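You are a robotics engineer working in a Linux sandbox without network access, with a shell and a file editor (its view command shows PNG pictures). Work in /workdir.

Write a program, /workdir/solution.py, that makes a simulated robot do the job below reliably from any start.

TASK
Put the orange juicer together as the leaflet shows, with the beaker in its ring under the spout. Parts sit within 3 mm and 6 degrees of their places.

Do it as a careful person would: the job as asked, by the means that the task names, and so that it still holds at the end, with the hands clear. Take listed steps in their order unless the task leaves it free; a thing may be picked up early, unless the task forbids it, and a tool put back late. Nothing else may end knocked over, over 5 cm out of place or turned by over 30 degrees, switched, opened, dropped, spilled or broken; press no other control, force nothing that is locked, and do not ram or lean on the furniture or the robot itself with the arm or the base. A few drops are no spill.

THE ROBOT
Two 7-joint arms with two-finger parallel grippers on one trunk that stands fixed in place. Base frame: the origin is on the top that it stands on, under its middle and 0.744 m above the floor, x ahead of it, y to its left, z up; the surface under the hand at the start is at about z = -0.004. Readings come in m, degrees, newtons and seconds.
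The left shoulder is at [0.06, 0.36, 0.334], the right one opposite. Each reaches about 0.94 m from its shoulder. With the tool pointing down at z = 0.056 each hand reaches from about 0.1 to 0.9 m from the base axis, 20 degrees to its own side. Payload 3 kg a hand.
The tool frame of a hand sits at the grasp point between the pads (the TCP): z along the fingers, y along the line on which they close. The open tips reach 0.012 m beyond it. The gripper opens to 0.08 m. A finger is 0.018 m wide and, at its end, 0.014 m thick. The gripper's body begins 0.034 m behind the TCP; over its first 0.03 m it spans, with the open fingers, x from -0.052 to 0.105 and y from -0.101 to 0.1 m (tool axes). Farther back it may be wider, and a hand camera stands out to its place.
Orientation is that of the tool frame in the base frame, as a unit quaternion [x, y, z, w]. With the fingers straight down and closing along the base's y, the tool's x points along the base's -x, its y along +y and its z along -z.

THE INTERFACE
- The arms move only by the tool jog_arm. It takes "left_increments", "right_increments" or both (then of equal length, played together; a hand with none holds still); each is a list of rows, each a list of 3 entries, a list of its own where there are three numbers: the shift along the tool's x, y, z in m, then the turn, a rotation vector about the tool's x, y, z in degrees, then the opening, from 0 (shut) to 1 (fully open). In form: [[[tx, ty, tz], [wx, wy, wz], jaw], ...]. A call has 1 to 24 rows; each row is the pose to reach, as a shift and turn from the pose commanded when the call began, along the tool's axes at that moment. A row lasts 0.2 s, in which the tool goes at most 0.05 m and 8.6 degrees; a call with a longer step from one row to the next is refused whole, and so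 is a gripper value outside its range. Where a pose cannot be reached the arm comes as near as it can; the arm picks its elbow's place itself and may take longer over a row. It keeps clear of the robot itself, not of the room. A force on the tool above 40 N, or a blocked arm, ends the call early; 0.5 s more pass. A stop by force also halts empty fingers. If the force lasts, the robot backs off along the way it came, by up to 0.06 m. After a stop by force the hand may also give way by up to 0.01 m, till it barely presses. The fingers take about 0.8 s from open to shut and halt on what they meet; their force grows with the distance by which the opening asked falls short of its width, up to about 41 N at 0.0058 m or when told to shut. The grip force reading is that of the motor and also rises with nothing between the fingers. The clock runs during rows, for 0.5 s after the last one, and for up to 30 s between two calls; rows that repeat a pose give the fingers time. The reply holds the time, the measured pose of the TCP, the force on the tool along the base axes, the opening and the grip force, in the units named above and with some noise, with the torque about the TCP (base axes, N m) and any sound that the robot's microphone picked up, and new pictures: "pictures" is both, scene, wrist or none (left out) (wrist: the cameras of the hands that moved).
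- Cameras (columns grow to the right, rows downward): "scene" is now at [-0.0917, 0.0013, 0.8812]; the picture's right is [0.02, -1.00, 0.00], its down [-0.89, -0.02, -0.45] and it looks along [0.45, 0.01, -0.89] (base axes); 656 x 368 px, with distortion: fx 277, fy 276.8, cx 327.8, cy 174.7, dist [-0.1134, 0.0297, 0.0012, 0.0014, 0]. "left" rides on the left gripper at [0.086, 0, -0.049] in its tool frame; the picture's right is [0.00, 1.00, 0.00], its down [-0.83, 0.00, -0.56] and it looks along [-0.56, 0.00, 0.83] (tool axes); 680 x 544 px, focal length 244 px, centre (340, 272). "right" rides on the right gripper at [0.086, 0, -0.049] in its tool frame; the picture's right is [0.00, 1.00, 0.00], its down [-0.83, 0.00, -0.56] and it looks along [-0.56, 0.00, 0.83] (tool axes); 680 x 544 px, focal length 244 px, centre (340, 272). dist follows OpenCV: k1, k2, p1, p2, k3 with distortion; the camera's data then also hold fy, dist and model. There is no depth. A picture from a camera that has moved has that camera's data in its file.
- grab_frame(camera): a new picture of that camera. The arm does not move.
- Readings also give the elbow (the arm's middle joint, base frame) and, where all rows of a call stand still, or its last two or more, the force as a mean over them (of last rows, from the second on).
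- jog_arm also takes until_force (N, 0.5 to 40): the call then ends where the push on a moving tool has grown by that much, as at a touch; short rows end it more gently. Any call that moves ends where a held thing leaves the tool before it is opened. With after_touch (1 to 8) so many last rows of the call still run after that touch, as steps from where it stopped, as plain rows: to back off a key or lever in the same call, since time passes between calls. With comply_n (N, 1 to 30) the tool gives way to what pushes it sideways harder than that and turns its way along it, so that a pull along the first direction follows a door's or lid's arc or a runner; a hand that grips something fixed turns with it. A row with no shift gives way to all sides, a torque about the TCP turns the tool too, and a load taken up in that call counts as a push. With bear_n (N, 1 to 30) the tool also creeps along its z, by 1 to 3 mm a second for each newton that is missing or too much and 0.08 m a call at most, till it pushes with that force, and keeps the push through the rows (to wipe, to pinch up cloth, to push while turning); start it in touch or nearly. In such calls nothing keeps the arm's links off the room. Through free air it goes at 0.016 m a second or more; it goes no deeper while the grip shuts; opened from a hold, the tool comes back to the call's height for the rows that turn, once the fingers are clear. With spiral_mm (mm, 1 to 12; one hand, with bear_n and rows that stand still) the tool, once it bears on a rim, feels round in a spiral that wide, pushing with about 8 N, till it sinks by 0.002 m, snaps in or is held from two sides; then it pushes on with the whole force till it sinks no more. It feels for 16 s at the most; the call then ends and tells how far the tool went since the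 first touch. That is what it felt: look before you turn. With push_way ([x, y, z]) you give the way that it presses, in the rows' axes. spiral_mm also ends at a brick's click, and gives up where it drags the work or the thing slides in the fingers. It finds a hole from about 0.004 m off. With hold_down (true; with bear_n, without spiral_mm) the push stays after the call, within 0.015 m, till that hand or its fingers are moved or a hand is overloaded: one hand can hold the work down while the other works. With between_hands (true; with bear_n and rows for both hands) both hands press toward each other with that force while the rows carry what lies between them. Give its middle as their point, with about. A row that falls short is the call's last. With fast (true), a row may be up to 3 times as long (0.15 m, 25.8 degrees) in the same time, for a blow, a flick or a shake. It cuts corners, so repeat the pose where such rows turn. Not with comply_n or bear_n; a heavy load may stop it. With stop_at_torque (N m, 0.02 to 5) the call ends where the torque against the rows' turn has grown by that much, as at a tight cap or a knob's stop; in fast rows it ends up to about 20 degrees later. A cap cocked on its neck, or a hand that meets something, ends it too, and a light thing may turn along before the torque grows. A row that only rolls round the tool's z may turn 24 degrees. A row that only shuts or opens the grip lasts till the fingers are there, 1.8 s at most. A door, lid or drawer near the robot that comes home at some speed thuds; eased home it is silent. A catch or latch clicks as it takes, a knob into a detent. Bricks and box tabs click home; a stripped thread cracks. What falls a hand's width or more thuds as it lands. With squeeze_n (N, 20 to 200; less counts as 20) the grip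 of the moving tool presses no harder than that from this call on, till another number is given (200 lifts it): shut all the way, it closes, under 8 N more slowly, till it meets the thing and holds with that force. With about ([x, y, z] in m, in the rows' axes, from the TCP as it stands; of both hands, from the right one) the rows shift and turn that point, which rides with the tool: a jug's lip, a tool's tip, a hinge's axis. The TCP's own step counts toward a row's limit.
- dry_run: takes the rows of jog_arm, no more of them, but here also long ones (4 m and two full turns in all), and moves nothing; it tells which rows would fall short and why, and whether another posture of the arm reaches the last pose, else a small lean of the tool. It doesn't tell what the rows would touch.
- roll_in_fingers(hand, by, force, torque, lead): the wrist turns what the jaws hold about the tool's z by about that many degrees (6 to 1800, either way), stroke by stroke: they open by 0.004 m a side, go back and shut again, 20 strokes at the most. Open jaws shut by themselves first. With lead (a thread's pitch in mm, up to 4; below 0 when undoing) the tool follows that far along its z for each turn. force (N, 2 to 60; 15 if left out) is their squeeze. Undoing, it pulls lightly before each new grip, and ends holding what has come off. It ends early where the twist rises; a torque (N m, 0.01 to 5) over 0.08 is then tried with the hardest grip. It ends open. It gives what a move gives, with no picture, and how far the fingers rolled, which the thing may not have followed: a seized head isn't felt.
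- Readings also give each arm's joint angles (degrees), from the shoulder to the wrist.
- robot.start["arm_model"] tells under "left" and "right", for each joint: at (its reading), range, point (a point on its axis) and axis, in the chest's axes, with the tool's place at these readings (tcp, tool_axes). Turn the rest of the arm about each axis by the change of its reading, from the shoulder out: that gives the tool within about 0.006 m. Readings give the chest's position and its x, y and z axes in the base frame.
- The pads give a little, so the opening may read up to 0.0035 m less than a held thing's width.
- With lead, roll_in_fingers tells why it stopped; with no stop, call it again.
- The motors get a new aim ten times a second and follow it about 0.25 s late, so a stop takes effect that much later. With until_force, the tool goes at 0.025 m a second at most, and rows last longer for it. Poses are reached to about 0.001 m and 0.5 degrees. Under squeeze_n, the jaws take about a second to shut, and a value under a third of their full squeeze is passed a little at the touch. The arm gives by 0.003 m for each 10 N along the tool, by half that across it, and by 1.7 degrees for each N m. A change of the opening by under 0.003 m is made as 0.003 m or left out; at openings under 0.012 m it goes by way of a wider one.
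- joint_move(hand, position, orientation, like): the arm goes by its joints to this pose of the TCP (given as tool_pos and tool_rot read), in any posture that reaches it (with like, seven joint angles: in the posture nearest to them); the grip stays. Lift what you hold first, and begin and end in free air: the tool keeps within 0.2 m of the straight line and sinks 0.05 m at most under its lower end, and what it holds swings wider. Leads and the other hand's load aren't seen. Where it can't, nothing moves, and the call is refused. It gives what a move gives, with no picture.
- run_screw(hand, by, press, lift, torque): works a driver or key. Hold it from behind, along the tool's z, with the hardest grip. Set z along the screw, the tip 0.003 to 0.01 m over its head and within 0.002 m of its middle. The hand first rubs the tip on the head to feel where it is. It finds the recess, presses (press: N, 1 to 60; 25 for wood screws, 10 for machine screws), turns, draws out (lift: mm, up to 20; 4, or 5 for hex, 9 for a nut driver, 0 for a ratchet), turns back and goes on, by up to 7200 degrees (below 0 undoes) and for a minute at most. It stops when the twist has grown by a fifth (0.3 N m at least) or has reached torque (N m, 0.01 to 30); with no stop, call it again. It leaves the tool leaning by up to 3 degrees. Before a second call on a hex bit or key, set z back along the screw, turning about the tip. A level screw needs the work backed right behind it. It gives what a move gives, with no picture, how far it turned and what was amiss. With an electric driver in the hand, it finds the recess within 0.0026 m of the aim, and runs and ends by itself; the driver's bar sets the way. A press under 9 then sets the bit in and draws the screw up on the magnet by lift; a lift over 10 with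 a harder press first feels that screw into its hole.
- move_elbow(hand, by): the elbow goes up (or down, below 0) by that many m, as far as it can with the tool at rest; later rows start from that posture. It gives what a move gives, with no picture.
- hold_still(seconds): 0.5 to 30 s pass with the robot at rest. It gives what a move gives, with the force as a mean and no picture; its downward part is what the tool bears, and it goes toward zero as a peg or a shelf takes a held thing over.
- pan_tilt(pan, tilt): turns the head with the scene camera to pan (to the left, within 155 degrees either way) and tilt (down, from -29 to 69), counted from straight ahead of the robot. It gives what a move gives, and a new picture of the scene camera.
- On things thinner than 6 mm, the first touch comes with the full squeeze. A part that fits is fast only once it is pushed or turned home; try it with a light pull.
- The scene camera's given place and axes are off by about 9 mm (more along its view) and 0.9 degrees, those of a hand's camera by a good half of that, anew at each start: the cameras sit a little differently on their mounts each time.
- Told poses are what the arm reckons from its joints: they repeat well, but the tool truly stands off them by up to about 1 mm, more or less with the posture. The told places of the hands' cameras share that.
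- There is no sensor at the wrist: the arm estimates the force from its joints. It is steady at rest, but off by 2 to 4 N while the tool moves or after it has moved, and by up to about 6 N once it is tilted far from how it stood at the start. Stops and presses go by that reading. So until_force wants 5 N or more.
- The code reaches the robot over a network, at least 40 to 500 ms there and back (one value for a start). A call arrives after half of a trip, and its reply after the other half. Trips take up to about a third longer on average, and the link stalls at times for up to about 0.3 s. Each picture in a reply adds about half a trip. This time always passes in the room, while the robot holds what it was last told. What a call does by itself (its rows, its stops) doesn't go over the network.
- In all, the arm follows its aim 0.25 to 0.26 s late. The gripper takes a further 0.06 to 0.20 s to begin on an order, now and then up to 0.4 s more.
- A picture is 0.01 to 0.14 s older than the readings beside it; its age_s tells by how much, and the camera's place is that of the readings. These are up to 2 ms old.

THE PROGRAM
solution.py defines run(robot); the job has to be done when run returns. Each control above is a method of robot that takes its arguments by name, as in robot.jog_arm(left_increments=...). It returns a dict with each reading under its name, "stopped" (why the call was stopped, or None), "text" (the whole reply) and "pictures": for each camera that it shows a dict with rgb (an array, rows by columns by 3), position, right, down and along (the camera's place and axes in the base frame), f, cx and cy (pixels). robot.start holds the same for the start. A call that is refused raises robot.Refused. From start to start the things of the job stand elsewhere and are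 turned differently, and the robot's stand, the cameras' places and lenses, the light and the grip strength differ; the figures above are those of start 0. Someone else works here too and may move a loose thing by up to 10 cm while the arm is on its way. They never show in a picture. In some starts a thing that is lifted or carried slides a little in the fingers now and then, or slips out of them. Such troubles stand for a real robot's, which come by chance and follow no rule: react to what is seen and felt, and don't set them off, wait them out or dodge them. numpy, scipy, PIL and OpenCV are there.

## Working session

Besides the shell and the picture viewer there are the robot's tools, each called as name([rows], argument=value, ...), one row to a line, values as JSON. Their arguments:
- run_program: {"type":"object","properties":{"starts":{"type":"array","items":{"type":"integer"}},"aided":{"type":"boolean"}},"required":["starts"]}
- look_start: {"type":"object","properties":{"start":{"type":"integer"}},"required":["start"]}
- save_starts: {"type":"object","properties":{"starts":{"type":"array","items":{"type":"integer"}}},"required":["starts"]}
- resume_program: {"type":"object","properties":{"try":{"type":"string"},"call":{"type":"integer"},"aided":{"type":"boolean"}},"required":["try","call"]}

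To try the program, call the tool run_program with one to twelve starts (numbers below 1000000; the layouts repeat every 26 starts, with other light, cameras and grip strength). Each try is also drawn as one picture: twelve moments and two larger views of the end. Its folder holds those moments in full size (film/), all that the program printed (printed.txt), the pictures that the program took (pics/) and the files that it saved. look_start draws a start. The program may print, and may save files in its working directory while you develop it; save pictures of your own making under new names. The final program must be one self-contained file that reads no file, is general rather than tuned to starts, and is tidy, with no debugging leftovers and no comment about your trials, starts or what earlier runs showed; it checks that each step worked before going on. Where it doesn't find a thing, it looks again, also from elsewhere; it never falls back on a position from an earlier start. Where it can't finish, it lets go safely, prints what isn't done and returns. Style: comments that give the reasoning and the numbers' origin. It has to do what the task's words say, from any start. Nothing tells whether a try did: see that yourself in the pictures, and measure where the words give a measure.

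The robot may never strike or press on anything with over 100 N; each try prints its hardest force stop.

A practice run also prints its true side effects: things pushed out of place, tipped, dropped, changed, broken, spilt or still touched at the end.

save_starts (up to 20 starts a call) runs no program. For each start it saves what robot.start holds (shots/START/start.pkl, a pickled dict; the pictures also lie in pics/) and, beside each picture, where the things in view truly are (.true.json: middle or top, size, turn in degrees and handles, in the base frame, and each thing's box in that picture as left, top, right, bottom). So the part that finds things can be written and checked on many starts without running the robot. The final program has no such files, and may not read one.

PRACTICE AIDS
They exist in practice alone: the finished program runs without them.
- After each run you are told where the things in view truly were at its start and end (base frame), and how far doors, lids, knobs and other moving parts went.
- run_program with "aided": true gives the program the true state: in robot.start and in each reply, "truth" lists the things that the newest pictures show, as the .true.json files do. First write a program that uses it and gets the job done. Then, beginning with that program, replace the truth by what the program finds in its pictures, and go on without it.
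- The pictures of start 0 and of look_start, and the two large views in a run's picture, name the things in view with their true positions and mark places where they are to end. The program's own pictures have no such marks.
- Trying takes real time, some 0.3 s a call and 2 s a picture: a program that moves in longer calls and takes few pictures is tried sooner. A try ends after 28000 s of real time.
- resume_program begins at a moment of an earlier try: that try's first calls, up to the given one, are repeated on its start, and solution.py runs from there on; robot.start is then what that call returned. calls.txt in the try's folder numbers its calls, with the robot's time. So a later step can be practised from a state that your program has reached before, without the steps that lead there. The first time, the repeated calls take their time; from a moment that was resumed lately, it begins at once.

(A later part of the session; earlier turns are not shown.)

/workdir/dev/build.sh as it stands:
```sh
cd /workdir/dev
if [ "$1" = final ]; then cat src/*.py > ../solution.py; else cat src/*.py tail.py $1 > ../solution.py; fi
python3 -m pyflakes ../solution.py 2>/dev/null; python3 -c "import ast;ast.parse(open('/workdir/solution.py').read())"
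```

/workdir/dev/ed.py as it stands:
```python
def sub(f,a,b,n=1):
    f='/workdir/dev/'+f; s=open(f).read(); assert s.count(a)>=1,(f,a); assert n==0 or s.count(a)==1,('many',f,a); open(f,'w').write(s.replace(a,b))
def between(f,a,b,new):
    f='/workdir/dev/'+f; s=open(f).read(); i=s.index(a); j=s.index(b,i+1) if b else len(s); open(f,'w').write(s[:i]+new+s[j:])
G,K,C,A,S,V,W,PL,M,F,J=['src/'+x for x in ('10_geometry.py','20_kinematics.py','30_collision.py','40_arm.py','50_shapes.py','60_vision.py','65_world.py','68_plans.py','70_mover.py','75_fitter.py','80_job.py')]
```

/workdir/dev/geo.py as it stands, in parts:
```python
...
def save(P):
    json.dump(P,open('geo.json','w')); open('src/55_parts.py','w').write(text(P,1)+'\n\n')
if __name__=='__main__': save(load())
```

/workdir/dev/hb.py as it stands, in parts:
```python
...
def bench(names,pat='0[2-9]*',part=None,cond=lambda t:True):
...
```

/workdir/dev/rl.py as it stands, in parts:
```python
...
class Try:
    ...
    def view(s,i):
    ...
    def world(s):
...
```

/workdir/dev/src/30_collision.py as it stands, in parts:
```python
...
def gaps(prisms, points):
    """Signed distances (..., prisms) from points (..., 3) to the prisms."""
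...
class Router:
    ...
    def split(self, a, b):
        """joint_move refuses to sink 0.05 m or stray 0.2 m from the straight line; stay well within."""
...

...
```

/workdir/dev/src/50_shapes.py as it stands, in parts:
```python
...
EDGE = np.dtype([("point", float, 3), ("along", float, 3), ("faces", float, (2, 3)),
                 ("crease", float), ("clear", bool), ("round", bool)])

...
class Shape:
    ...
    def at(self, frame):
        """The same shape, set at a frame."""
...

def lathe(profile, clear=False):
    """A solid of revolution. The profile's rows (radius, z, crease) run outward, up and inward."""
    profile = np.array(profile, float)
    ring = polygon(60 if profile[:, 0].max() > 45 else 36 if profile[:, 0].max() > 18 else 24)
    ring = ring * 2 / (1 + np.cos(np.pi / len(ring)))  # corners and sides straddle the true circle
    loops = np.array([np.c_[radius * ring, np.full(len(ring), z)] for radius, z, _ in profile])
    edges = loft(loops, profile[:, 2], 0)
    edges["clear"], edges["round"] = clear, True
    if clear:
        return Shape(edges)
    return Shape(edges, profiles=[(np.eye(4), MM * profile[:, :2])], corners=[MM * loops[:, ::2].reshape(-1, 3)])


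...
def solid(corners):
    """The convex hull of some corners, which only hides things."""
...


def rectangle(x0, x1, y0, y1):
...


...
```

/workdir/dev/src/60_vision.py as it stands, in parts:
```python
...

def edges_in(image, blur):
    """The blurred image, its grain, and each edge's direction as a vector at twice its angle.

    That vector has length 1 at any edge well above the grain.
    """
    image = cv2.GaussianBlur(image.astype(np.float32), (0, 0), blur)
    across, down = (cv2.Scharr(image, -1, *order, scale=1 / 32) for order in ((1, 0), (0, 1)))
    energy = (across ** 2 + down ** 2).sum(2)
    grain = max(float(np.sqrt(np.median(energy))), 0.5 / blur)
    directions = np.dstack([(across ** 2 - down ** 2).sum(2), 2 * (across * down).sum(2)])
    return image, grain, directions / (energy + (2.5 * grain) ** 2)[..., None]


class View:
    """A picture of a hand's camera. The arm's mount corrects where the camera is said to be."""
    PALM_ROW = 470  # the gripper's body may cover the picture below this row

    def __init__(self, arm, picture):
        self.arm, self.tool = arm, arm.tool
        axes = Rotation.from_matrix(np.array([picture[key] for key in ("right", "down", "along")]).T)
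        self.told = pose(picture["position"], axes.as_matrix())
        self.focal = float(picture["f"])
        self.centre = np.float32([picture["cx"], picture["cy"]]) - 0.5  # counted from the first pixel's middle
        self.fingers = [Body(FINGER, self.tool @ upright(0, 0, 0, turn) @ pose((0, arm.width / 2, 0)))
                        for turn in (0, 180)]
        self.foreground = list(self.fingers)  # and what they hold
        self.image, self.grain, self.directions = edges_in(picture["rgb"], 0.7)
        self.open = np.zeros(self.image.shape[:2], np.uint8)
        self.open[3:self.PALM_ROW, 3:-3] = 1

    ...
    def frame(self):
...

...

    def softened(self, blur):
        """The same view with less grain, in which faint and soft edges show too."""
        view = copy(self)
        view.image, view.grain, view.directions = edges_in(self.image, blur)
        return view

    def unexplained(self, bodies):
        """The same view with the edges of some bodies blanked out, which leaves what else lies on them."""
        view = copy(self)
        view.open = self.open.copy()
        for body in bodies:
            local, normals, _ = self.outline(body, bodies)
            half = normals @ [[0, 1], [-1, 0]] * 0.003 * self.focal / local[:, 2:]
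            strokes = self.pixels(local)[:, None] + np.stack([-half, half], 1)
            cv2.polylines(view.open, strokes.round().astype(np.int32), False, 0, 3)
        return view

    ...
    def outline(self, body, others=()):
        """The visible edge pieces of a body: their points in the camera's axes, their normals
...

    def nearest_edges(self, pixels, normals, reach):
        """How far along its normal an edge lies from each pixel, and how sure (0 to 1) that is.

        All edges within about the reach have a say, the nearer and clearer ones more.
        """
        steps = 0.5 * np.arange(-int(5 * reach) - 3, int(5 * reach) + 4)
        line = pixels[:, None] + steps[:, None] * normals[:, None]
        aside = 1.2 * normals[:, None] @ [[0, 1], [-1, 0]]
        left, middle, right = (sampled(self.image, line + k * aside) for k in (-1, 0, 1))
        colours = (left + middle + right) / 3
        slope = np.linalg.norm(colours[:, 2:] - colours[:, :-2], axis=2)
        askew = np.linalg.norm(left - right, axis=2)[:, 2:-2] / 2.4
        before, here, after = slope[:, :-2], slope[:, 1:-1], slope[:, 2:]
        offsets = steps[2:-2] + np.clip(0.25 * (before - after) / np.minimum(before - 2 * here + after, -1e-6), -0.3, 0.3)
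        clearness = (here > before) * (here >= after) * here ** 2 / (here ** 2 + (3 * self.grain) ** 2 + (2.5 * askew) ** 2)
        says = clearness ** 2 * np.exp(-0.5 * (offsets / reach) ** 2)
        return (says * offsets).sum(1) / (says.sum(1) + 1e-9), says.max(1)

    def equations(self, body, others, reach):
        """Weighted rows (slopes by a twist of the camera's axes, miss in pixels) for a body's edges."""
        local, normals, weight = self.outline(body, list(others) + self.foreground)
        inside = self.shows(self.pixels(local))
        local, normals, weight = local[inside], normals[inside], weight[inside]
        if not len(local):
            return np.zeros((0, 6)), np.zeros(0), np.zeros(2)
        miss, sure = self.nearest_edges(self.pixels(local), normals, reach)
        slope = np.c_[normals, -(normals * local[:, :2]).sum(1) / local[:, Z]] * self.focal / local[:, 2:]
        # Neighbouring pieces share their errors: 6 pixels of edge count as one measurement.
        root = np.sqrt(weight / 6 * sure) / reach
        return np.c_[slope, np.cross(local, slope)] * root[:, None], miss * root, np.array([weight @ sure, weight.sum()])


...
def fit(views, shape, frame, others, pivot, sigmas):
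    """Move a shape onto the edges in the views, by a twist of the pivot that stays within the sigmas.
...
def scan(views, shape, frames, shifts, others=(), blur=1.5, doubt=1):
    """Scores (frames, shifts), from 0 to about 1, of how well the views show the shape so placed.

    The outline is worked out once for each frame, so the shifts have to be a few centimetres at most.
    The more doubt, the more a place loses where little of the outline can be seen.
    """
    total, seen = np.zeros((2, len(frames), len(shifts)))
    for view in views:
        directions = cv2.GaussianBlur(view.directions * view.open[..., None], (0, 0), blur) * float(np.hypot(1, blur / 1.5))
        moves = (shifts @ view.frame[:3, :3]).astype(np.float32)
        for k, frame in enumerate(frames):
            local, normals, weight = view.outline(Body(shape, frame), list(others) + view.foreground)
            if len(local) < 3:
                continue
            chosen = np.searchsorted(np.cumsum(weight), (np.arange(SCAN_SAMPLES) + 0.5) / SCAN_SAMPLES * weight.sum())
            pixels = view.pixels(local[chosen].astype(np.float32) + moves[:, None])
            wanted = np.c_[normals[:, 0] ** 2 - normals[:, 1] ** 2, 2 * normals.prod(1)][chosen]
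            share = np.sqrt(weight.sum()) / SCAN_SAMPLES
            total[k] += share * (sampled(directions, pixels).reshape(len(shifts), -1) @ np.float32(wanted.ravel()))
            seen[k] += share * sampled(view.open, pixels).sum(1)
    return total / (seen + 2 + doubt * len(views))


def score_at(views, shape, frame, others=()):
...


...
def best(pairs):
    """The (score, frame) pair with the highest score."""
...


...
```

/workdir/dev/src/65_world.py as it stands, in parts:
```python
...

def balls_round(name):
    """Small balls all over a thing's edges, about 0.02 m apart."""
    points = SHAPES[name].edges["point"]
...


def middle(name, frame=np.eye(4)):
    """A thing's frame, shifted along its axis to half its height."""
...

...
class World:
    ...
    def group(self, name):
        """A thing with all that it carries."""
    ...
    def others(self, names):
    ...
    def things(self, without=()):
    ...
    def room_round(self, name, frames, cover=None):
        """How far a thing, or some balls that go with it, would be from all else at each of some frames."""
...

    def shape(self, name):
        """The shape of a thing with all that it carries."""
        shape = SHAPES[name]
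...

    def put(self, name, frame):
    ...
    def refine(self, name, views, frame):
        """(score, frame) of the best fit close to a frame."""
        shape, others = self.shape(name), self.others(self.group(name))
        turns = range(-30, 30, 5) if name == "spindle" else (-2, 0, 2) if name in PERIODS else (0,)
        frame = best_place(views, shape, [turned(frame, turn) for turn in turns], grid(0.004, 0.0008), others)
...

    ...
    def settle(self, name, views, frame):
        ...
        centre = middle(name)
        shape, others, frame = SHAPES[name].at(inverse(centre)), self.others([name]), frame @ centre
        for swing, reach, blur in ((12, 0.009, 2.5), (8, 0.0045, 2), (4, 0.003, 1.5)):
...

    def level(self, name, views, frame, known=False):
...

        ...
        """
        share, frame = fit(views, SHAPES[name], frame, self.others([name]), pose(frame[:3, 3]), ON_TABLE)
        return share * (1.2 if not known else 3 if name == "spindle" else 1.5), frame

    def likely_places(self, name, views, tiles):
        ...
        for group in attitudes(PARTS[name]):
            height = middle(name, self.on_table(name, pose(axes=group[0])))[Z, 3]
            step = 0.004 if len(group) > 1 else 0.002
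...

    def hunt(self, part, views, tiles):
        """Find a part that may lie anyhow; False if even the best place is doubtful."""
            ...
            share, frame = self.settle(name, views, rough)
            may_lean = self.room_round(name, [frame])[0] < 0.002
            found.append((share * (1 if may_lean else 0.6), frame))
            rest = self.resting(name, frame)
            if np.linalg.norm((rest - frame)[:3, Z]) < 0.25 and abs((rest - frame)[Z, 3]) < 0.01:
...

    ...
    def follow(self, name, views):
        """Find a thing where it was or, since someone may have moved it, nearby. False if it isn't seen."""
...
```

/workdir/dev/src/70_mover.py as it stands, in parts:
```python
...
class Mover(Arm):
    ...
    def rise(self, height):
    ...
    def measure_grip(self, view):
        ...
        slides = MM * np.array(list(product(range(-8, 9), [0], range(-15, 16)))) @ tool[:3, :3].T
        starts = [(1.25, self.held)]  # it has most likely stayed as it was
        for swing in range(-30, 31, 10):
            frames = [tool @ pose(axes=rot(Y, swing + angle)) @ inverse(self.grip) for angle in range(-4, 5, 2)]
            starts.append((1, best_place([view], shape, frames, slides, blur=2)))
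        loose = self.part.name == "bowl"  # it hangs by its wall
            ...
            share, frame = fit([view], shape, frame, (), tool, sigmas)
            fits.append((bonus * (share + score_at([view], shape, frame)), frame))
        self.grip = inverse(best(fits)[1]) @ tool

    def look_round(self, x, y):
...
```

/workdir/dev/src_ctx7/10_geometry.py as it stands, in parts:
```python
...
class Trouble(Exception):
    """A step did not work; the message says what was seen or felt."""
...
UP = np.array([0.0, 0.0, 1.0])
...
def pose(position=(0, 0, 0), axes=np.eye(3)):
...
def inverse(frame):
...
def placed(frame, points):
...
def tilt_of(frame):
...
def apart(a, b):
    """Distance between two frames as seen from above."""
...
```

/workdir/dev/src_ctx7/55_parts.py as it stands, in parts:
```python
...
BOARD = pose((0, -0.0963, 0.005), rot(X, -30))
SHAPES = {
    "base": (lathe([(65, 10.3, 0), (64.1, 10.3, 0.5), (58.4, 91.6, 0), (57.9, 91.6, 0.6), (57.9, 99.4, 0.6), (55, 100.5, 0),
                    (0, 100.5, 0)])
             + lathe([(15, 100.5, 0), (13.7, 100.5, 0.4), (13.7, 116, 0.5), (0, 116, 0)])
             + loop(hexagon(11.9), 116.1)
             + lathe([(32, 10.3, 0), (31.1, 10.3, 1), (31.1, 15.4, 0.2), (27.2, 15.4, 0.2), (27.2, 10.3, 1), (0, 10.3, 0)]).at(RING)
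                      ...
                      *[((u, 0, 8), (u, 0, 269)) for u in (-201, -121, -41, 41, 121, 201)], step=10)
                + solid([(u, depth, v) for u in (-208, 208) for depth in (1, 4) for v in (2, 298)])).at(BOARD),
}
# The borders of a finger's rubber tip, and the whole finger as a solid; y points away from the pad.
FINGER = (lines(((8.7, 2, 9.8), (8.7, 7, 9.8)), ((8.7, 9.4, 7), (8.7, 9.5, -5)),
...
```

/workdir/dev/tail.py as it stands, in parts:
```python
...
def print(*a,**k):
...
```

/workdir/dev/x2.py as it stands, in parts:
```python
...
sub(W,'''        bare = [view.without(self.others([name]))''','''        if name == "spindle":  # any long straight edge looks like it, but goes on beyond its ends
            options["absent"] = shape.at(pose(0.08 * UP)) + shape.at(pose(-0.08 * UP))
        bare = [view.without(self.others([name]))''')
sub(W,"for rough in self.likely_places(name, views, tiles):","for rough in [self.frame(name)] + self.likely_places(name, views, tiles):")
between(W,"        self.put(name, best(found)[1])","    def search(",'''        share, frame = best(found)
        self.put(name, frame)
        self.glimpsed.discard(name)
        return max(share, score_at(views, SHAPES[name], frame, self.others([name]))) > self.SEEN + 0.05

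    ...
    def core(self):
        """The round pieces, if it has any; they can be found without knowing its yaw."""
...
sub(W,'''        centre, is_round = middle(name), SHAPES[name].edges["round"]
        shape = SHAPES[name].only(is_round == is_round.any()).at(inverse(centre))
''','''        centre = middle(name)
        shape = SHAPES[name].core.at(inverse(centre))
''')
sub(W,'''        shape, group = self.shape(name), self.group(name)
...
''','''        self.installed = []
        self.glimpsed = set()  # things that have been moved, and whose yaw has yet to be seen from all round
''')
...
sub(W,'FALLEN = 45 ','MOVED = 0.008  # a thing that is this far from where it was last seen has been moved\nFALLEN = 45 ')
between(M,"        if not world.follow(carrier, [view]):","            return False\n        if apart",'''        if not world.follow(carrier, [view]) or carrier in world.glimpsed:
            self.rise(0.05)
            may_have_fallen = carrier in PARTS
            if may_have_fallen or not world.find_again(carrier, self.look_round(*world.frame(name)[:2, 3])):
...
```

```bash
cd /workdir/dev && cat > x4.py <<'EOF'
from ed import *
between(V,"def edges_in(image","class View:",'''class Layer:
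    """A picture with some blur, and each edge's direction in it as a vector at twice its angle.

    That vector has length 1 at any edge well above the grain.
    """

    def __init__(self, rgb, blur):
        self.image = cv2.GaussianBlur(rgb.astype(np.float32), (0, 0), blur)
        across, down = (cv2.Scharr(self.image, -1, *order, scale=1 / 32) for order in ((1, 0), (0, 1)))
        energy = (across ** 2 + down ** 2).sum(2)
        self.grain = max(float(np.sqrt(np.median(energy))), 0.5 / blur)
        self.directions = (np.dstack([(across ** 2 - down ** 2).sum(2), 2 * (across * down).sum(2)])
                           / (energy + (2.5 * self.grain) ** 2)[..., None])


''')
between(V,"    def softened(","    def unexplained(","")
sub(V,'''        self.image, self.grain, self.directions = edges_in(picture["rgb"], 0.7)
        self.open = np.zeros(self.image.shape[:2], np.uint8)
''','''        self.sharp, self.soft = Layer(picture["rgb"], 0.7), Layer(picture["rgb"], 1.5)
        self.open = np.zeros(picture["rgb"].shape[:2], np.uint8)
''')
s=open('src/60_vision.py').read()
i=s.index("    def nearest_edges("); j=s.index("    def equations(")
ne=s[i:j]; s=s[:i]+'''    def layer(self, shape):
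        return self.soft if shape.edges["soft"].any() else self.sharp

'''+s[j:]
s=s.replace("\n\nclass View:","\n"+ne+"\nclass View:")
open('src/60_vision.py','w').write(s)
sub(V,"self.nearest_edges(","self.layer(body.shape).nearest_edges(")
sub(V,"cv2.GaussianBlur(view.directions * view.open[..., None], (0, 0), blur) * float(np.hypot(1, blur / 1.5))",
"""cv2.GaussianBlur(view.layer(shape).directions * view.open[..., None], (0, 0), blur)
        directions *= float(np.hypot(1, blur / 1.5))  # makes up for the blur's thinning of a line""")
sub(S,'("round", bool)])','("round", bool), ("soft", bool)])')
sub(S,"def lathe(profile, clear=False):","def lathe(profile, clear=False, soft=False):")
sub(S,'''edges["clear"], edges["round"] = clear, True''','''edges["clear"], edges["soft"], edges["round"] = clear, soft, True''')
sub('src/55_parts.py','''# The borders of a finger''','''# On its side the clear beaker shows only as a haze with a soft outline.
LYING_BEAKER = lathe([(0, 0, 0), (25.5, 0.8, 0.4), (28.3, 75, 0.4), (0, 75, 0)], soft=True)
# The borders of a finger''')
sub('src/55_parts.py','''for v in (2, 298)])).at(BOARD),''','''for v in (2, 298)])).at(BOARD)
               + solid([(x, y, z) for x, y in rectangle(-212, 212, -90, 98) for z in (0, 2)]),  # its floor''')
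sub(W,'''def balls_round(''','''def looks(name, frame):
    return LYING_BEAKER if name == "beaker" and abs(tilt_of(frame) - 90) < 45 else SHAPES[name]


def balls_round(''')
sub(W,"        shape = SHAPES[name]\n        for carried","        shape = SHAPES[name]\n        for carried")
sub(W,'''        shape, others = self.shape(name), self.others(self.group(name))
''','''        shape, others = self.shape(name, frame), self.others(self.group(name))
''')
sub(W,'''    def shape(self, name):''','''    def shape(self, name, frame=np.eye(4)):''')
sub(W,"        shape = SHAPES[name]\n        for carried","        shape = looks(name, frame)\n        for carried")
sub(W,"shape, others, frame = SHAPES[name].at(inverse(centre))","shape, others, frame = looks(name, frame).at(inverse(centre))")
sub(W,"fit(views, SHAPES[name], frame, self.others([name])","fit(views, looks(name, frame), frame, self.others([name])")
sub(W,"score_at(views, SHAPES[name], frame, self.others([name]))","score_at(views, looks(name, frame), frame, self.others([name]))")
sub(W,'''        centre = middle(name)
        shape = SHAPES[name].core.at(inverse(centre))
''','''        centre = middle(name)
''')
sub(W,'''            options["absent"] = shape.at(pose(0.08 * UP)) + shape.at(pose(-0.08 * UP))''','''            options["absent"] = SHAPES[name].at(pose(0.045 * UP)) + SHAPES[name].at(pose(-0.115 * UP))''')
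sub(W,'''            height = middle(name, self.on_table''','''            shape = looks(name, group[0]).core.at(inverse(centre))
            height = middle(name, self.on_table''')
between(W,"            may_lean = self.room_round","            rest = self.resting",'''            found.append((share * self.likelihood(name, frame), frame))
''')
sub(W,'''    def hunt(self''','''    def likelihood(self, name, frame):
        """A tilted part has to lean on something, and can't be inside it by more than its bulk is generous."""
        points = placed(frame, SHAPES[name].edges["point"])
        if points[:, Z].min() < self.table - 0.006 or gaps(self.things([name, "beaker"]), points).min() < -0.014:
            return 0.3
        return 1 if self.room_round(name, [frame])[0] < 0.002 else 0.6

    def hunt(self''')
EOF
PYTHONPATH=. python3 x4.py; for p in 0 1; do OMP_NUM_THREADS=1 python3 -c "
from hb import *
bench(['beaker'],part=$p)" > /tmp/o$p.txt 2>&1 & done; wait; sort /tmp/o0.txt /tmp/o1.txt
```

```text
028/104@107 bea 0 ok  0.51/0.14 17s
028/104@70 bea 88 ok  0.24/0.11 17s
028/106@122 bea 88 ok  0.23/0.08 17s
028/106@160 bea 0 ok  0.33/0.16 17s
028/106@77 bea 88 ok  0.32/0.09 16s
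028/89@139 bea 88 ok  0.21/0.07 16s
028/89@180 bea 0 ok  0.39/0.15 17s
028/89@85 bea 88 ok  0.22/0.17 16s
028/89@98 bea 88 ok  0.25/0.09 16s
028/90@109 bea 88 ok  0.45/0.08 16s
028/90@157 bea 88 ok  0.37/0.09 16s
028/90@204 bea 0 ok  0.42/0.14 16s
028/90@70 bea 88 ok  0.38/0.10 17s
029/139@103 bea 88 ok  0.48/0.08 16s
029/139@145 bea 0 ok  0.30/0.11 16s
029/139@73 bea 88 ok  0.21/0.09 16s
030/147@74 bea 9 BAD 9mm t9  0.00/0.25 16s
030/151@128 bea 97 BAD 7mm t88  0.00/0.05 16s
030/151@152 bea 97 BAD 6mm t88  0.00/0.04 16s
030/151@185 bea 97 BAD 7mm t88  0.00/0.04 16s
030/151@207 bea 97 BAD 7mm t88  0.00/0.04 16s
030/151@240 bea 97 BAD 7mm t88  0.00/0.05 16s
030/151@263 bea 97 BAD 6mm t88  0.00/0.03 16s
030/151@302 bea 97 BAD 8mm t88  0.00/0.05 16s
030/151@82 bea 97 BAD 6mm t88  0.00/0.07 16s
030/151@96 bea 97 BAD 7mm t88  0.00/0.07 16s
```

```bash
cd /workdir/dev && cat > x5.py <<'EOF'
from ed import *
sub(W,'''        self.glimpsed = set()''','''        self.mistakes = []  # (name, frame) wherever a closer look showed that a thing is not
        self.glimpsed = set()''')
sub(W,'''        share, frame = best(found)
        self.put(name, frame)
        self.glimpsed''','''        share, frame = best((share * 0.6 ** self.times_mistaken(name, frame), frame) for share, frame in found)
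        self.put(name, frame)
        self.glimpsed''')
sub(W,'''    def hunt(self''','''    def times_mistaken(self, name, frame):
        return sum(other == name and apart(frame, wrong) < 0.02 and abs(tilt_of(frame) - tilt_of(wrong)) < 10
                   for other, wrong in self.mistakes)

    def hunt(self''')
sub(M,'''        if not world.follow(carrier, [view]) or carrier in world.glimpsed:
''','''        seen = world.follow(carrier, [view])
        if not seen:
            world.mistakes.append((carrier, world.frame(carrier)))
        if not seen or carrier in world.glimpsed:
''')
EOF
PYTHONPATH=. python3 x5.py; cat > t6.py <<'EOF'
import glob,re,numpy as np
from collections import defaultdict
D=defaultdict(list)
for d in sorted(glob.glob('/workdir/runs/0[23][0-9]_*')):
    if int(d.split('/')[-1][:3])<25: continue
    cur=None
    for l in open(d+'/dev.txt'):
        m=re.match(r'\[\d+\] PLAN ([a-z ]+) \d',l)
        if m: cur=m[1]
        m=re.match(r'\[(\d+)\]    grip (\S+) (\S+) change \[(.*?)\] w (\S+) (.*)',l)
        if m:
            c=np.array(m[4].split(),float); a,b=float(m[2]),float(m[3]); D[cur].append(a/1.25 if a>b else b)
            if abs(c[4])>4 or np.abs(c[:3]).max()>3: print(d[-9:].replace('start',''),m[1],cur[:3],m[2],m[3],c[[0,2,4]].round().astype(int),re.sub(r' +',' ',m[6]))
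for k,v in D.items(): print(k,len(v),np.percentile(v,[0,2,10,50]).round(2))
EOF
python3 t6.py
```

```text
5_66 143 spi 0.35 0.41 [ -1 -11  10] err [-3.8 -3.1 7.3] yaw -9.3 tilt 10.1/0
5_66 181 spi 0.51 0.64 [  3   0 -10] err [ 5.2 -4.2 3. ] yaw -1.2 tilt 10.1/13
5_67 147 spi 0.45 0.61 [-2 -4  0] err [ 0.9 -0.4 -1.2] yaw -0.1 tilt 0.4/0
5_67 222 str 0.08 0.33 [-4 -5 17] err [ 0.9 0.6 41. ] tilt 17.0/26
5_67 239 str 0.28 0.58 [2 6 0] err [ 0.4 -0.6 1.6] tilt 0.2/0
5_70 118 spi 0.64 0.74 [ 2 -4  2] err [ 0.8 -0.7 -0.5] yaw -0.4 tilt 1.8/0
5_70 225 str 0.46 0.68 [0 4 0] err [ 1.1 -0.8 1.4] tilt 0.6/0
5_77 211 str 0.41 0.69 [0 4 0] err [0.3 0.2 1.6] tilt 0.5/0
7_65 241 lem 0.53 0.93 [-3  4  6] err [ 0.8 1.5 -0.2] tilt 5.4/0
7_65 246 lem 1.38 1.18 [ 3 -1 -3] err [0.9 0.6 4. ] tilt 3.0/6
7_66 206 lem 0.49 1.06 [-1  6  2] err [0.8 1. 1.4] tilt 2.0/0
7_66 314 cov 0.46 0.64 [0 5 0] err [-0.1 -0. 0.3] tilt 0.3/0
7_72 135 bow 0.77 0.95 [ 0 -1  4] err [1.2 0.1 5.5] yaw 4.2 tilt 3.8/4
7_72 250 ora 0.25 1.10 [-1  7  4] err [ 1.2 0.1 -0.4] tilt 3.8/1
_104 709 ora 0.54 0.68 [-1  2  9] cerr [ 0.4 -2.5 0.5] tilt 110/118
8_89 119 bea 0.08 0.35 [  2 -14  -6] cerr [ 1. 1.9 17.6] tilt 82/122
8_90 87 bea 0.20 0.30 [-4 10 25] cerr [ -1.3 -3.2 -12. ] tilt 112/88
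_131 153 str 0.47 1.18 [0 6 0] err [0.1 0.4 0.7] tilt 0.4/0
_142 55 bea 0.47 1.30 [0 9 0] err [-0.2 -0.4 0.4] tilt 0.3/0
_144 169 str 0.48 1.16 [ 0  5 -1] err [-0.2 -0. 1.6] tilt 0.8/1
_144 252 ora 0.51 1.15 [0 5 1] err [0.4 0. 0.8] tilt 1.1/1
_145 239 str 0.12 0.55 [-4 -1 24] cerr [-1.3 -1.1 2.9] tilt 24/26
_145 244 str 0.42 0.59 [ 6 13 20] cerr [ 0.7 -0.4 -11.1] tilt 21/2
_145 251 str 0.01 0.44 [ -5 -15 -29] cerr [-2.2 3.5 7.9] tilt 29/18
_145 256 str 0.54 0.96 [ 8 16 27] cerr [ -1.7 0.7 -14.5] tilt 26/11
_145 265 str -0.00 1.16 [ 8 14  8] cerr [ -9. 6.4 -29. ] tilt 8/23
_145 270 str 0.21 0.73 [-8 14  6] cerr [-22.5 16.6 -29.9] tilt 6/31
_145 279 str -0.01 0.59 [ -7 -15 -28] cerr [-26.4 20.8 10.4] tilt 28/21
_147 292 lem 0.94 1.07 [0 4 0] err [ 1.1 -0.4 0.5] tilt 0.4/1
beaker 155 [0.3  0.56 0.64 1.02]
spindle 43 [0.31 0.32 0.41 0.5 ]
bowl 159 [0.49 0.54 0.66 1.09]
strainer 146 [0.29 0.44 0.59 1.04]
lemon cone 141 [0.58 0.61 0.68 1.05]
orange cone 129 [0.58 0.62 0.69 1.02]
cover 111 [0.37 0.4  0.5  0.69]
```

```bash
cd /workdir/dev && cat > x6.py <<'EOF'
from ed import *
sub(M,"starts = [(1.25, self.held)]","starts = [(0.2, self.held)]")
sub(M,"starts.append((1, best_place","starts.append((0, best_place")
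sub(M,"fits.append((bonus * (share + score_at([view], shape, frame)), frame))","fits.append((bonus + share + score_at([view], shape, frame), frame))")
sub(M,"        self.grip = inverse(best(fits)[1]) @ tool\n",'''        before, self.grip = self.grip, inverse(best(fits)[1]) @ tool
        if tilt_of(self.grip @ inverse(before)) > 14 and not self.part.fallen:
            raise Trouble(f"the {self.part.name} has swung round in the fingers")
''')
sub(F,'''            self.rise(0.05)
        if self.part:''','''            self.rise(self.part.lift if self.part else 0.05)
        if self.part:''')
EOF
PYTHONPATH=. python3 x6.py; sh build.sh
```

```text
(no output)
```

run_program(starts=[136,151,152,153,154,156,157,159,164,167,171,181], aided=true)

```text
start 136: the program ran to its end; ended at 661 s after 372 calls; force stops 0; side effects: none; picture: runs/031_start136/film.png
truly, at the start (base frame, m): juicer base middle [0.33, 0.075, 0.056], turned 55.0 degrees; juice beaker middle [0.535, 0.071, 0.035], turned 76.0 degrees; drive spindle middle [0.348, 0.298, 0.038], turned -105.0 degrees; juicer bowl middle [0.27, 0.454, 0.02], turned -107.0 degrees; pulp strainer middle [0.173, -0.178, 0.006], turned -42.0 degrees; lemon cone middle [0.217, 0.287, 0.019], turned 66.0 degrees; orange cone middle [0.405, -0.127, 0.025], turned 106.0 degrees; dust cover middle [0.549, -0.264, 0.042], turned 123.0 degrees; leaflet middle [0.566, 0.417, 0.13], turned -84.0 degrees; spindle holder middle [0.348, 0.298, 0.01], turned -105.0 degrees
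truly, at the end (base frame, m): juicer base middle [0.33, 0.075, 0.056], turned 55.0 degrees; juice beaker middle [0.387, 0.036, 0.045], turned -102.0 degrees; drive spindle middle [0.297, 0.099, 0.133], turned -2.0 degrees; juicer bowl middle [0.309, 0.089, 0.12], turned 55.0 degrees; pulp strainer middle [0.297, 0.099, 0.128], turned 9.0 degrees; lemon cone middle [0.297, 0.099, 0.157], turned 58.0 degrees; orange cone middle [0.297, 0.099, 0.166], turned 148.0 degrees; dust cover middle [0.297, 0.099, 0.18], turned 105.0 degrees
The beaker is in its place.
The spindle is in its place.
Trying again: the bowl is not where it was.
The bowl is in its place.
The strainer is in its place.
The lemon cone is in its place.
The orange cone is in its place.
Trying again: the cover slipped out of the fingers.
The cover is in its place.
The juicer is put together.

start 151: the program ran to its end; ended at 1195 s after 578 calls; force stops 0; side effects: none; picture: runs/031_start151/film.png
truly, at the start (base frame, m): juicer base middle [0.227, 0.063, 0.058], turned 84.0 degrees; juice beaker middle [0.244, -0.123, 0.037], turned -15.0 degrees; drive spindle middle [0.263, 0.241, 0.04], turned -91.0 degrees; juicer bowl middle [0.272, 0.395, 0.022], turned -164.0 degrees; pulp strainer middle [0.092, -0.186, 0.008], turned 129.0 degrees; lemon cone middle [0.346, 0.207, 0.021], turned 109.0 degrees; orange cone middle [0.468, 0.027, 0.027], turned -48.0 degrees; dust cover middle [0.409, -0.276, 0.044], turned 23.0 degrees; leaflet middle [0.528, 0.303, 0.133], turned -98.0 degrees; spindle holder middle [0.263, 0.241, 0.012], turned -91.0 degrees
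truly, at the end (base frame, m): juicer base middle [0.227, 0.063, 0.058], turned 84.0 degrees; juice beaker middle [0.296, 0.056, 0.047], turned -130.0 degrees; juicer bowl middle [0.202, 0.066, 0.122], turned 84.0 degrees; pulp strainer middle [0.187, 0.068, 0.13], turned -6.0 degrees; orange cone middle [0.187, 0.069, 0.168], turned 41.0 degrees; dust cover middle [0.187, 0.068, 0.182], turned 106.0 degrees; cooling block middle [0.061, -0.73, 0.01], turned -96.0 degrees; drip grid middle [0.049, -0.855, 0.01], turned -96.0 degrees
The beaker is in its place.
The spindle is in its place.
The bowl is in its place.
The strainer is in its place.
Trying again: the lemon cone slipped out of the fingers.
Trying again: the jaws shut to 0.0000 m on the lemon cone.
Trying again: the jaws shut to 0.0000 m on the lemon cone.
Trying again: the jaws shut to 0.0000 m on the lemon cone.
The lemon cone is in its place.
Trying again: the orange cone is not plainly seen in its seat.
The orange cone is in its place.
The cover is in its place.
The juicer is put together.

start 152: the program ran to its end; ended at 461 s after 299 calls; force stops 0; side effects: none; picture: runs/031_start152/film.png
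truly, at the start (base frame, m): juicer base middle [0.309, 0.003, 0.057], turned -92.0 degrees; juice beaker middle [0.083, 0.073, 0.036], turned -4.0 degrees; drive spindle middle [0.215, 0.16, 0.039], turned -113.0 degrees; juicer bowl middle [0.24, 0.41, 0.021], turned 9.0 degrees; pulp strainer middle [0.26, -0.313, 0.007], turned 5.0 degrees; lemon cone middle [0.371, 0.18, 0.02], turned -54.0 degrees; orange cone middle [0.19, -0.171, 0.026], turned -49.0 degrees; dust cover middle [0.573, -0.276, 0.043], turned -132.0 degrees; leaflet middle [0.58, 0.305, 0.131], turned -86.0 degrees
truly, at the end (base frame, m): juicer base middle [0.309, 0.003, 0.057], turned -92.0 degrees; juice beaker middle [0.24, 0.006, 0.046], turned 158.0 degrees; juicer bowl middle [0.334, 0.002, 0.121], turned -92.0 degrees; pulp strainer middle [0.35, 0.001, 0.129], turned 26.0 degrees; orange cone middle [0.35, 0.001, 0.167], turned 8.0 degrees; dust cover middle [0.35, 0.002, 0.181], turned -132.0 degrees
The beaker is in its place.
The spindle is in its place.
The bowl is in its place.
The strainer is in its place.
The lemon cone is in its place.
The orange cone is in its place.
The cover is in its place.
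The juicer is put together.

start 153: the program ran to its end; ended at 570 s after 352 calls; force stops 0; side effects: none; picture: runs/031_start153/film.png
truly, at the start (base frame, m): juicer base middle [0.482, -0.134, 0.053], turned -3.0 degrees; juice beaker middle [0.353, -0.252, 0.032], turned -100.0 degrees; drive spindle middle [0.283, 0.147, 0.035], turned -91.0 degrees; juicer bowl middle [0.287, -0.087, 0.017], turned 58.0 degrees; pulp strainer middle [0.269, -0.393, 0.003], turned 131.0 degrees; lemon cone middle [0.072, 0.175, 0.016], turned -46.0 degrees; orange cone middle [0.369, 0.063, 0.022], turned 4.0 degrees; dust cover middle [0.507, -0.341, 0.039], turned 6.0 degrees; leaflet middle [0.564, 0.273, 0.127], turned -103.0 degrees
truly, at the end (base frame, m): juicer base middle [0.552, -0.132, 0.053], turned -14.0 degrees; juice beaker middle [0.535, -0.199, 0.042], turned 32.0 degrees; drive spindle middle [0.562, -0.093, 0.13], turned -136.0 degrees; juicer bowl middle [0.558, -0.107, 0.117], turned -15.0 degrees; pulp strainer middle [0.563, -0.092, 0.125], turned -28.0 degrees; orange cone middle [0.562, -0.091, 0.163], turned -67.0 degrees; dust cover middle [0.562, -0.093, 0.177], turned -73.0 degrees
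The beaker is in its place.
The spindle is in its place.
The bowl is in its place.
The strainer is in its place.
The lemon cone is in its place.
Trying again: the orange cone is not plainly seen in its seat.
The orange cone is in its place.
The cover is in its place.
The juicer is put together.

start 154: the program ran to its end; ended at 476 s after 298 calls; force stops 0; side effects: none; picture: runs/031_start154/film.png
truly, at the start (base frame, m): juicer base middle [0.339, -0.016, 0.053], turned -91.0 degrees; juice beaker middle [0.463, -0.17, 0.032], turned 78.0 degrees; drive spindle middle [0.239, 0.133, 0.035], turned -86.0 degrees; juicer bowl middle [0.368, 0.366, 0.017], turned -164.0 degrees; pulp strainer middle [0.235, -0.205, 0.003], turned -175.0 degrees; lemon cone middle [0.137, 0.251, 0.016], turned -12.0 degrees; orange cone middle [0.404, 0.122, 0.022], turned -177.0 degrees; dust cover middle [0.501, -0.327, 0.039], turned 55.0 degrees; leaflet middle [0.601, 0.206, 0.127], turned -92.0 degrees; spindle holder middle [0.239, 0.133, 0.007], turned -86.0 degrees
truly, at the end (base frame, m): juicer base middle [0.339, -0.016, 0.053], turned -91.0 degrees; juice beaker middle [0.27, -0.014, 0.042], turned -78.0 degrees; juicer bowl middle [0.363, -0.016, 0.117], turned -92.0 degrees; pulp strainer middle [0.379, -0.016, 0.125], turned -151.0 degrees; orange cone middle [0.38, -0.017, 0.163], turned -58.0 degrees; dust cover middle [0.38, -0.017, 0.177], turned 66.0 degrees
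The beaker is in its place.
The spindle is in its place.
The bowl is in its place.
The strainer is in its place.
The lemon cone is in its place.
The orange cone is in its place.
The cover is in its place.
The juicer is put together.

start 156: the program ran to its end; ended at 437 s after 304 calls; force stops 0; side effects: none; picture: runs/031_start156/film.png
truly, at the start (base frame, m): juicer base middle [0.372, 0.024, 0.054], turned 88.0 degrees; juice beaker middle [0.39, -0.131, 0.034], turned 159.0 degrees; drive spindle middle [0.316, 0.195, 0.036], turned -61.0 degrees; juicer bowl middle [0.376, 0.386, 0.019], turned -148.0 degrees; pulp strainer middle [0.195, -0.236, 0.004], turned -36.0 degrees; lemon cone middle [0.207, 0.285, 0.018], turned 84.0 degrees; orange cone middle [0.167, 0.168, 0.023], turned -88.0 degrees; dust cover middle [0.472, -0.28, 0.04], turned -16.0 degrees; leaflet middle [0.613, 0.338, 0.129], turned -88.0 degrees; spindle holder middle [0.316, 0.195, 0.008], turned -61.0 degrees
truly, at the end (base frame, m): juicer base middle [0.372, 0.024, 0.054], turned 88.0 degrees; juice beaker middle [0.441, 0.021, 0.044], turned 173.0 degrees; drive spindle middle [0.332, 0.025, 0.131], turned -93.0 degrees; juicer bowl middle [0.348, 0.024, 0.119], turned 87.0 degrees; pulp strainer middle [0.332, 0.024, 0.126], turned -48.0 degrees; lemon cone middle [0.332, 0.025, 0.156], turned 147.0 degrees; orange cone middle [0.331, 0.025, 0.164], turned -140.0 degrees; dust cover middle [0.332, 0.025, 0.178], turned 25.0 degrees
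The beaker is in its place.
The spindle is in its place.
The bowl is in its place.
The strainer is in its place.
The lemon cone is in its place.
The orange cone is in its place.
The cover is in its place.
The juicer is put together.

start 157: the program ran to its end; ended at 828 s after 469 calls; force stops 0; side effects: none; picture: runs/031_start157/film.png
truly, at the start (base frame, m): juicer base middle [0.534, 0.061, 0.051], turned 92.0 degrees; juice beaker middle [0.295, 0.071, 0.03], turned -64.0 degrees; drive spindle middle [0.304, 0.188, 0.033], turned -56.0 degrees; juicer bowl middle [0.278, 0.435, 0.015], turned -137.0 degrees; pulp strainer middle [0.119, -0.165, 0.001], turned -168.0 degrees; lemon cone middle [0.441, 0.188, 0.014], turned -11.0 degrees; orange cone middle [0.321, -0.158, 0.02], turned -26.0 degrees; dust cover middle [0.546, -0.199, 0.037], turned -172.0 degrees; leaflet middle [0.578, 0.474, 0.126], turned -92.0 degrees; spindle holder middle [0.304, 0.188, 0.005], turned -56.0 degrees
truly, at the end (base frame, m): juicer base middle [0.534, 0.061, 0.051], turned 92.0 degrees; juice beaker middle [0.603, 0.064, 0.04], turned -65.0 degrees; juicer bowl middle [0.51, 0.061, 0.115], turned 93.0 degrees; pulp strainer middle [0.495, 0.06, 0.123], turned 104.0 degrees; orange cone middle [0.494, 0.06, 0.161], turned -6.0 degrees; dust cover middle [0.495, 0.061, 0.175], turned -18.0 degrees
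Trying again: the beaker slipped out of the fingers.
Trying again: the beaker slipped out of the fingers.
Trying again: the beaker slipped out of the fingers.
The beaker is in its place.
The spindle is in its place.
The bowl is in its place.
The strainer is in its place.
The lemon cone is in its place.
The orange cone is in its place.
The cover is in its place.
The juicer is put together.

start 159: the program ran to its end; ended at 666 s after 367 calls; force stops 0; side effects: none; picture: runs/031_start159/film.png
truly, at the start (base frame, m): juicer base middle [0.346, 0.163, 0.056], turned -109.0 degrees; juice beaker middle [0.52, -0.123, 0.036], turned -132.0 degrees; drive spindle middle [0.157, 0.244, 0.038], turned -67.0 degrees; juicer bowl middle [0.326, 0.526, 0.021], turned -18.0 degrees; pulp strainer middle [0.184, -0.228, 0.006], turned -109.0 degrees; lemon cone middle [0.289, 0.318, 0.02], turned -82.0 degrees; orange cone middle [0.538, 0.024, 0.025], turned 29.0 degrees; dust cover middle [0.376, -0.074, 0.042], turned -176.0 degrees; leaflet middle [0.602, 0.411, 0.131], turned -90.0 degrees
truly, at the end (base frame, m): juicer base middle [0.346, 0.163, 0.056], turned -109.0 degrees; juice beaker middle [0.281, 0.186, 0.046], turned 49.0 degrees; juicer bowl middle [0.37, 0.154, 0.121], turned -109.0 degrees; pulp strainer middle [0.384, 0.149, 0.128], turned -38.0 degrees; orange cone middle [0.384, 0.149, 0.166], turned 16.0 degrees; dust cover middle [0.384, 0.149, 0.18], turned -152.0 degrees
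The beaker is in its place.
Trying again: the spindle slipped out of the fingers.
The spindle is in its place.
The bowl is in its place.
The strainer is in its place.
The lemon cone is in its place.
The orange cone is in its place.
The cover is in its place.
The juicer is put together.

start 164: the program ran to its end; ended at 1093 s after 597 calls; force stops 0; side effects: none; picture: runs/031_start164/film.png
truly, at the start (base frame, m): juicer base middle [0.543, 0.014, 0.05], turned 89.0 degrees; juice beaker middle [0.188, -0.04, 0.03], turned -32.0 degrees; drive spindle middle [0.254, 0.089, 0.032], turned -122.0 degrees; juicer bowl middle [0.309, 0.391, 0.015], turned 118.0 degrees; pulp strainer middle [0.057, -0.191, 0.0], turned 175.0 degrees; lemon cone middle [0.258, 0.189, 0.014], turned -178.0 degrees; orange cone middle [0.405, -0.288, 0.019], turned -5.0 degrees; dust cover middle [0.389, -0.161, 0.036], turned -89.0 degrees; leaflet middle [0.616, 0.308, 0.125], turned -96.0 degrees
truly, at the end (base frame, m): juicer base middle [0.458, -0.005, 0.05], turned 90.0 degrees; juice beaker middle [0.527, -0.005, 0.04], turned 176.0 degrees; juicer bowl middle [0.433, -0.005, 0.115], turned 90.0 degrees; pulp strainer middle [0.419, -0.005, 0.122], turned 86.0 degrees; orange cone middle [0.418, -0.005, 0.16], turned 29.0 degrees; dust cover middle [0.418, -0.005, 0.174], turned 70.0 degrees
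Trying again: the beaker slipped out of the fingers.
Trying again: the beaker slipped out of the fingers.
The beaker is in its place.
The spindle is in its place.
The bowl is in its place.
The strainer is in its place.
The lemon cone is in its place.
The orange cone is in its place.
The cover is in its place.
The juicer is put together.

start 167: the program ran to its end; ended at 592 s after 413 calls; force stops 0; side effects: none; picture: runs/031_start167/film.png
truly, at the start (base frame, m): juicer base middle [0.303, -0.089, 0.051], turned -89.0 degrees; juice beaker middle [0.398, -0.251, 0.03], turned 24.0 degrees; drive spindle middle [0.215, 0.048, 0.033], turned -76.0 degrees; juicer bowl middle [0.276, 0.308, 0.015], turned -109.0 degrees; pulp strainer middle [0.259, -0.395, 0.001], turned -171.0 degrees; lemon cone middle [0.316, 0.055, 0.014], turned -23.0 degrees; orange cone middle [0.566, 0.013, 0.02], turned -60.0 degrees; dust cover middle [0.608, -0.259, 0.037], turned -128.0 degrees; leaflet middle [0.591, 0.288, 0.125], turned -88.0 degrees
truly, at the end (base frame, m): juicer base middle [0.303, -0.089, 0.051], turned -89.0 degrees; juice beaker middle [0.234, -0.09, 0.04], turned 63.0 degrees; juicer bowl middle [0.328, -0.089, 0.115], turned -89.0 degrees; pulp strainer middle [0.344, -0.088, 0.123], turned -37.0 degrees; orange cone middle [0.344, -0.089, 0.161], turned -115.0 degrees; dust cover middle [0.344, -0.088, 0.175], turned -130.0 degrees
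The beaker is in its place.
The spindle is in its place.
The bowl is in its place.
The strainer is in its place.
The lemon cone is in its place.
The orange cone is in its place.
The cover is in its place.
The juicer is put together.

start 171: the program ran to its end; ended at 814 s after 471 calls; force stops 0; side effects: none; picture: runs/031_start171/film.png
truly, at the start (base frame, m): juicer base middle [0.338, 0.073, 0.049], turned 93.0 degrees; juice beaker middle [0.101, -0.073, 0.028], turned 50.0 degrees; drive spindle middle [0.152, 0.106, 0.031], turned -89.0 degrees; juicer bowl middle [0.331, 0.406, 0.013], turned 39.0 degrees; pulp strainer middle [0.142, -0.224, -0.001], turned 96.0 degrees; lemon cone middle [0.421, 0.211, 0.012], turned 144.0 degrees; orange cone middle [0.213, -0.097, 0.018], turned -129.0 degrees; dust cover middle [0.456, -0.224, 0.035], turned 23.0 degrees; leaflet middle [0.615, 0.305, 0.123], turned -96.0 degrees
truly, at the end (base frame, m): juicer base middle [0.338, 0.073, 0.049], turned 93.0 degrees; juice beaker middle [0.407, 0.076, 0.038], turned 66.0 degrees; juicer bowl middle [0.314, 0.071, 0.113], turned 92.0 degrees; pulp strainer middle [0.298, 0.071, 0.121], turned 6.0 degrees; orange cone middle [0.298, 0.07, 0.159], turned 170.0 degrees; dust cover middle [0.299, 0.07, 0.173], turned -180.0 degrees
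The beaker is in its place.
Trying again: the spindle slipped out of the fingers.
Trying again: the spindle slipped out of the fingers.
The spindle is in its place.
The bowl is in its place.
Trying again: the strainer has swung round in the fingers.
The strainer is in its place.
The lemon cone is in its place.
The orange cone is in its place.
The cover is in its place.
The juicer is put together.

start 181: the program ran to its end; ended at 699 s after 444 calls; force stops 0; side effects: none; picture: runs/031_start181/film.png
truly, at the start (base frame, m): juicer base middle [0.21, 0.095, 0.05], turned 91.0 degrees; juice beaker middle [0.339, -0.147, 0.029], turned 57.0 degrees; drive spindle middle [0.343, 0.258, 0.032], turned -101.0 degrees; juicer bowl middle [0.309, 0.438, 0.014], turned -63.0 degrees; pulp strainer middle [0.304, -0.297, 0.0], turned 18.0 degrees; lemon cone middle [0.152, 0.254, 0.013], turned -53.0 degrees; orange cone middle [0.461, -0.088, 0.019], turned -149.0 degrees; dust cover middle [0.491, -0.328, 0.036], turned -176.0 degrees; leaflet middle [0.627, 0.369, 0.125], turned -95.0 degrees; spindle holder middle [0.343, 0.258, 0.004], turned -101.0 degrees
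truly, at the end (base frame, m): juicer base middle [0.296, 0.045, 0.05], turned 90.0 degrees; juice beaker middle [0.366, 0.045, 0.039], turned -53.0 degrees; drive spindle middle [0.256, 0.045, 0.127], turned 29.0 degrees; juicer bowl middle [0.272, 0.045, 0.114], turned 90.0 degrees; pulp strainer middle [0.257, 0.045, 0.122], turned -60.0 degrees; lemon cone middle [0.256, 0.045, 0.151], turned 29.0 degrees; orange cone middle [0.257, 0.045, 0.16], turned -160.0 degrees; dust cover middle [0.257, 0.046, 0.174], turned -126.0 degrees
The beaker is in its place.
Trying again: the spindle slipped out of the fingers.
The spindle is in its place.
Trying again: the bowl slipped out of the fingers.
The bowl is in its place.
Trying again: the strainer slipped out of the fingers.
The strainer is in its place.
The lemon cone is in its place.
The orange cone is in its place.
The cover is in its place.
The juicer is put together.
```

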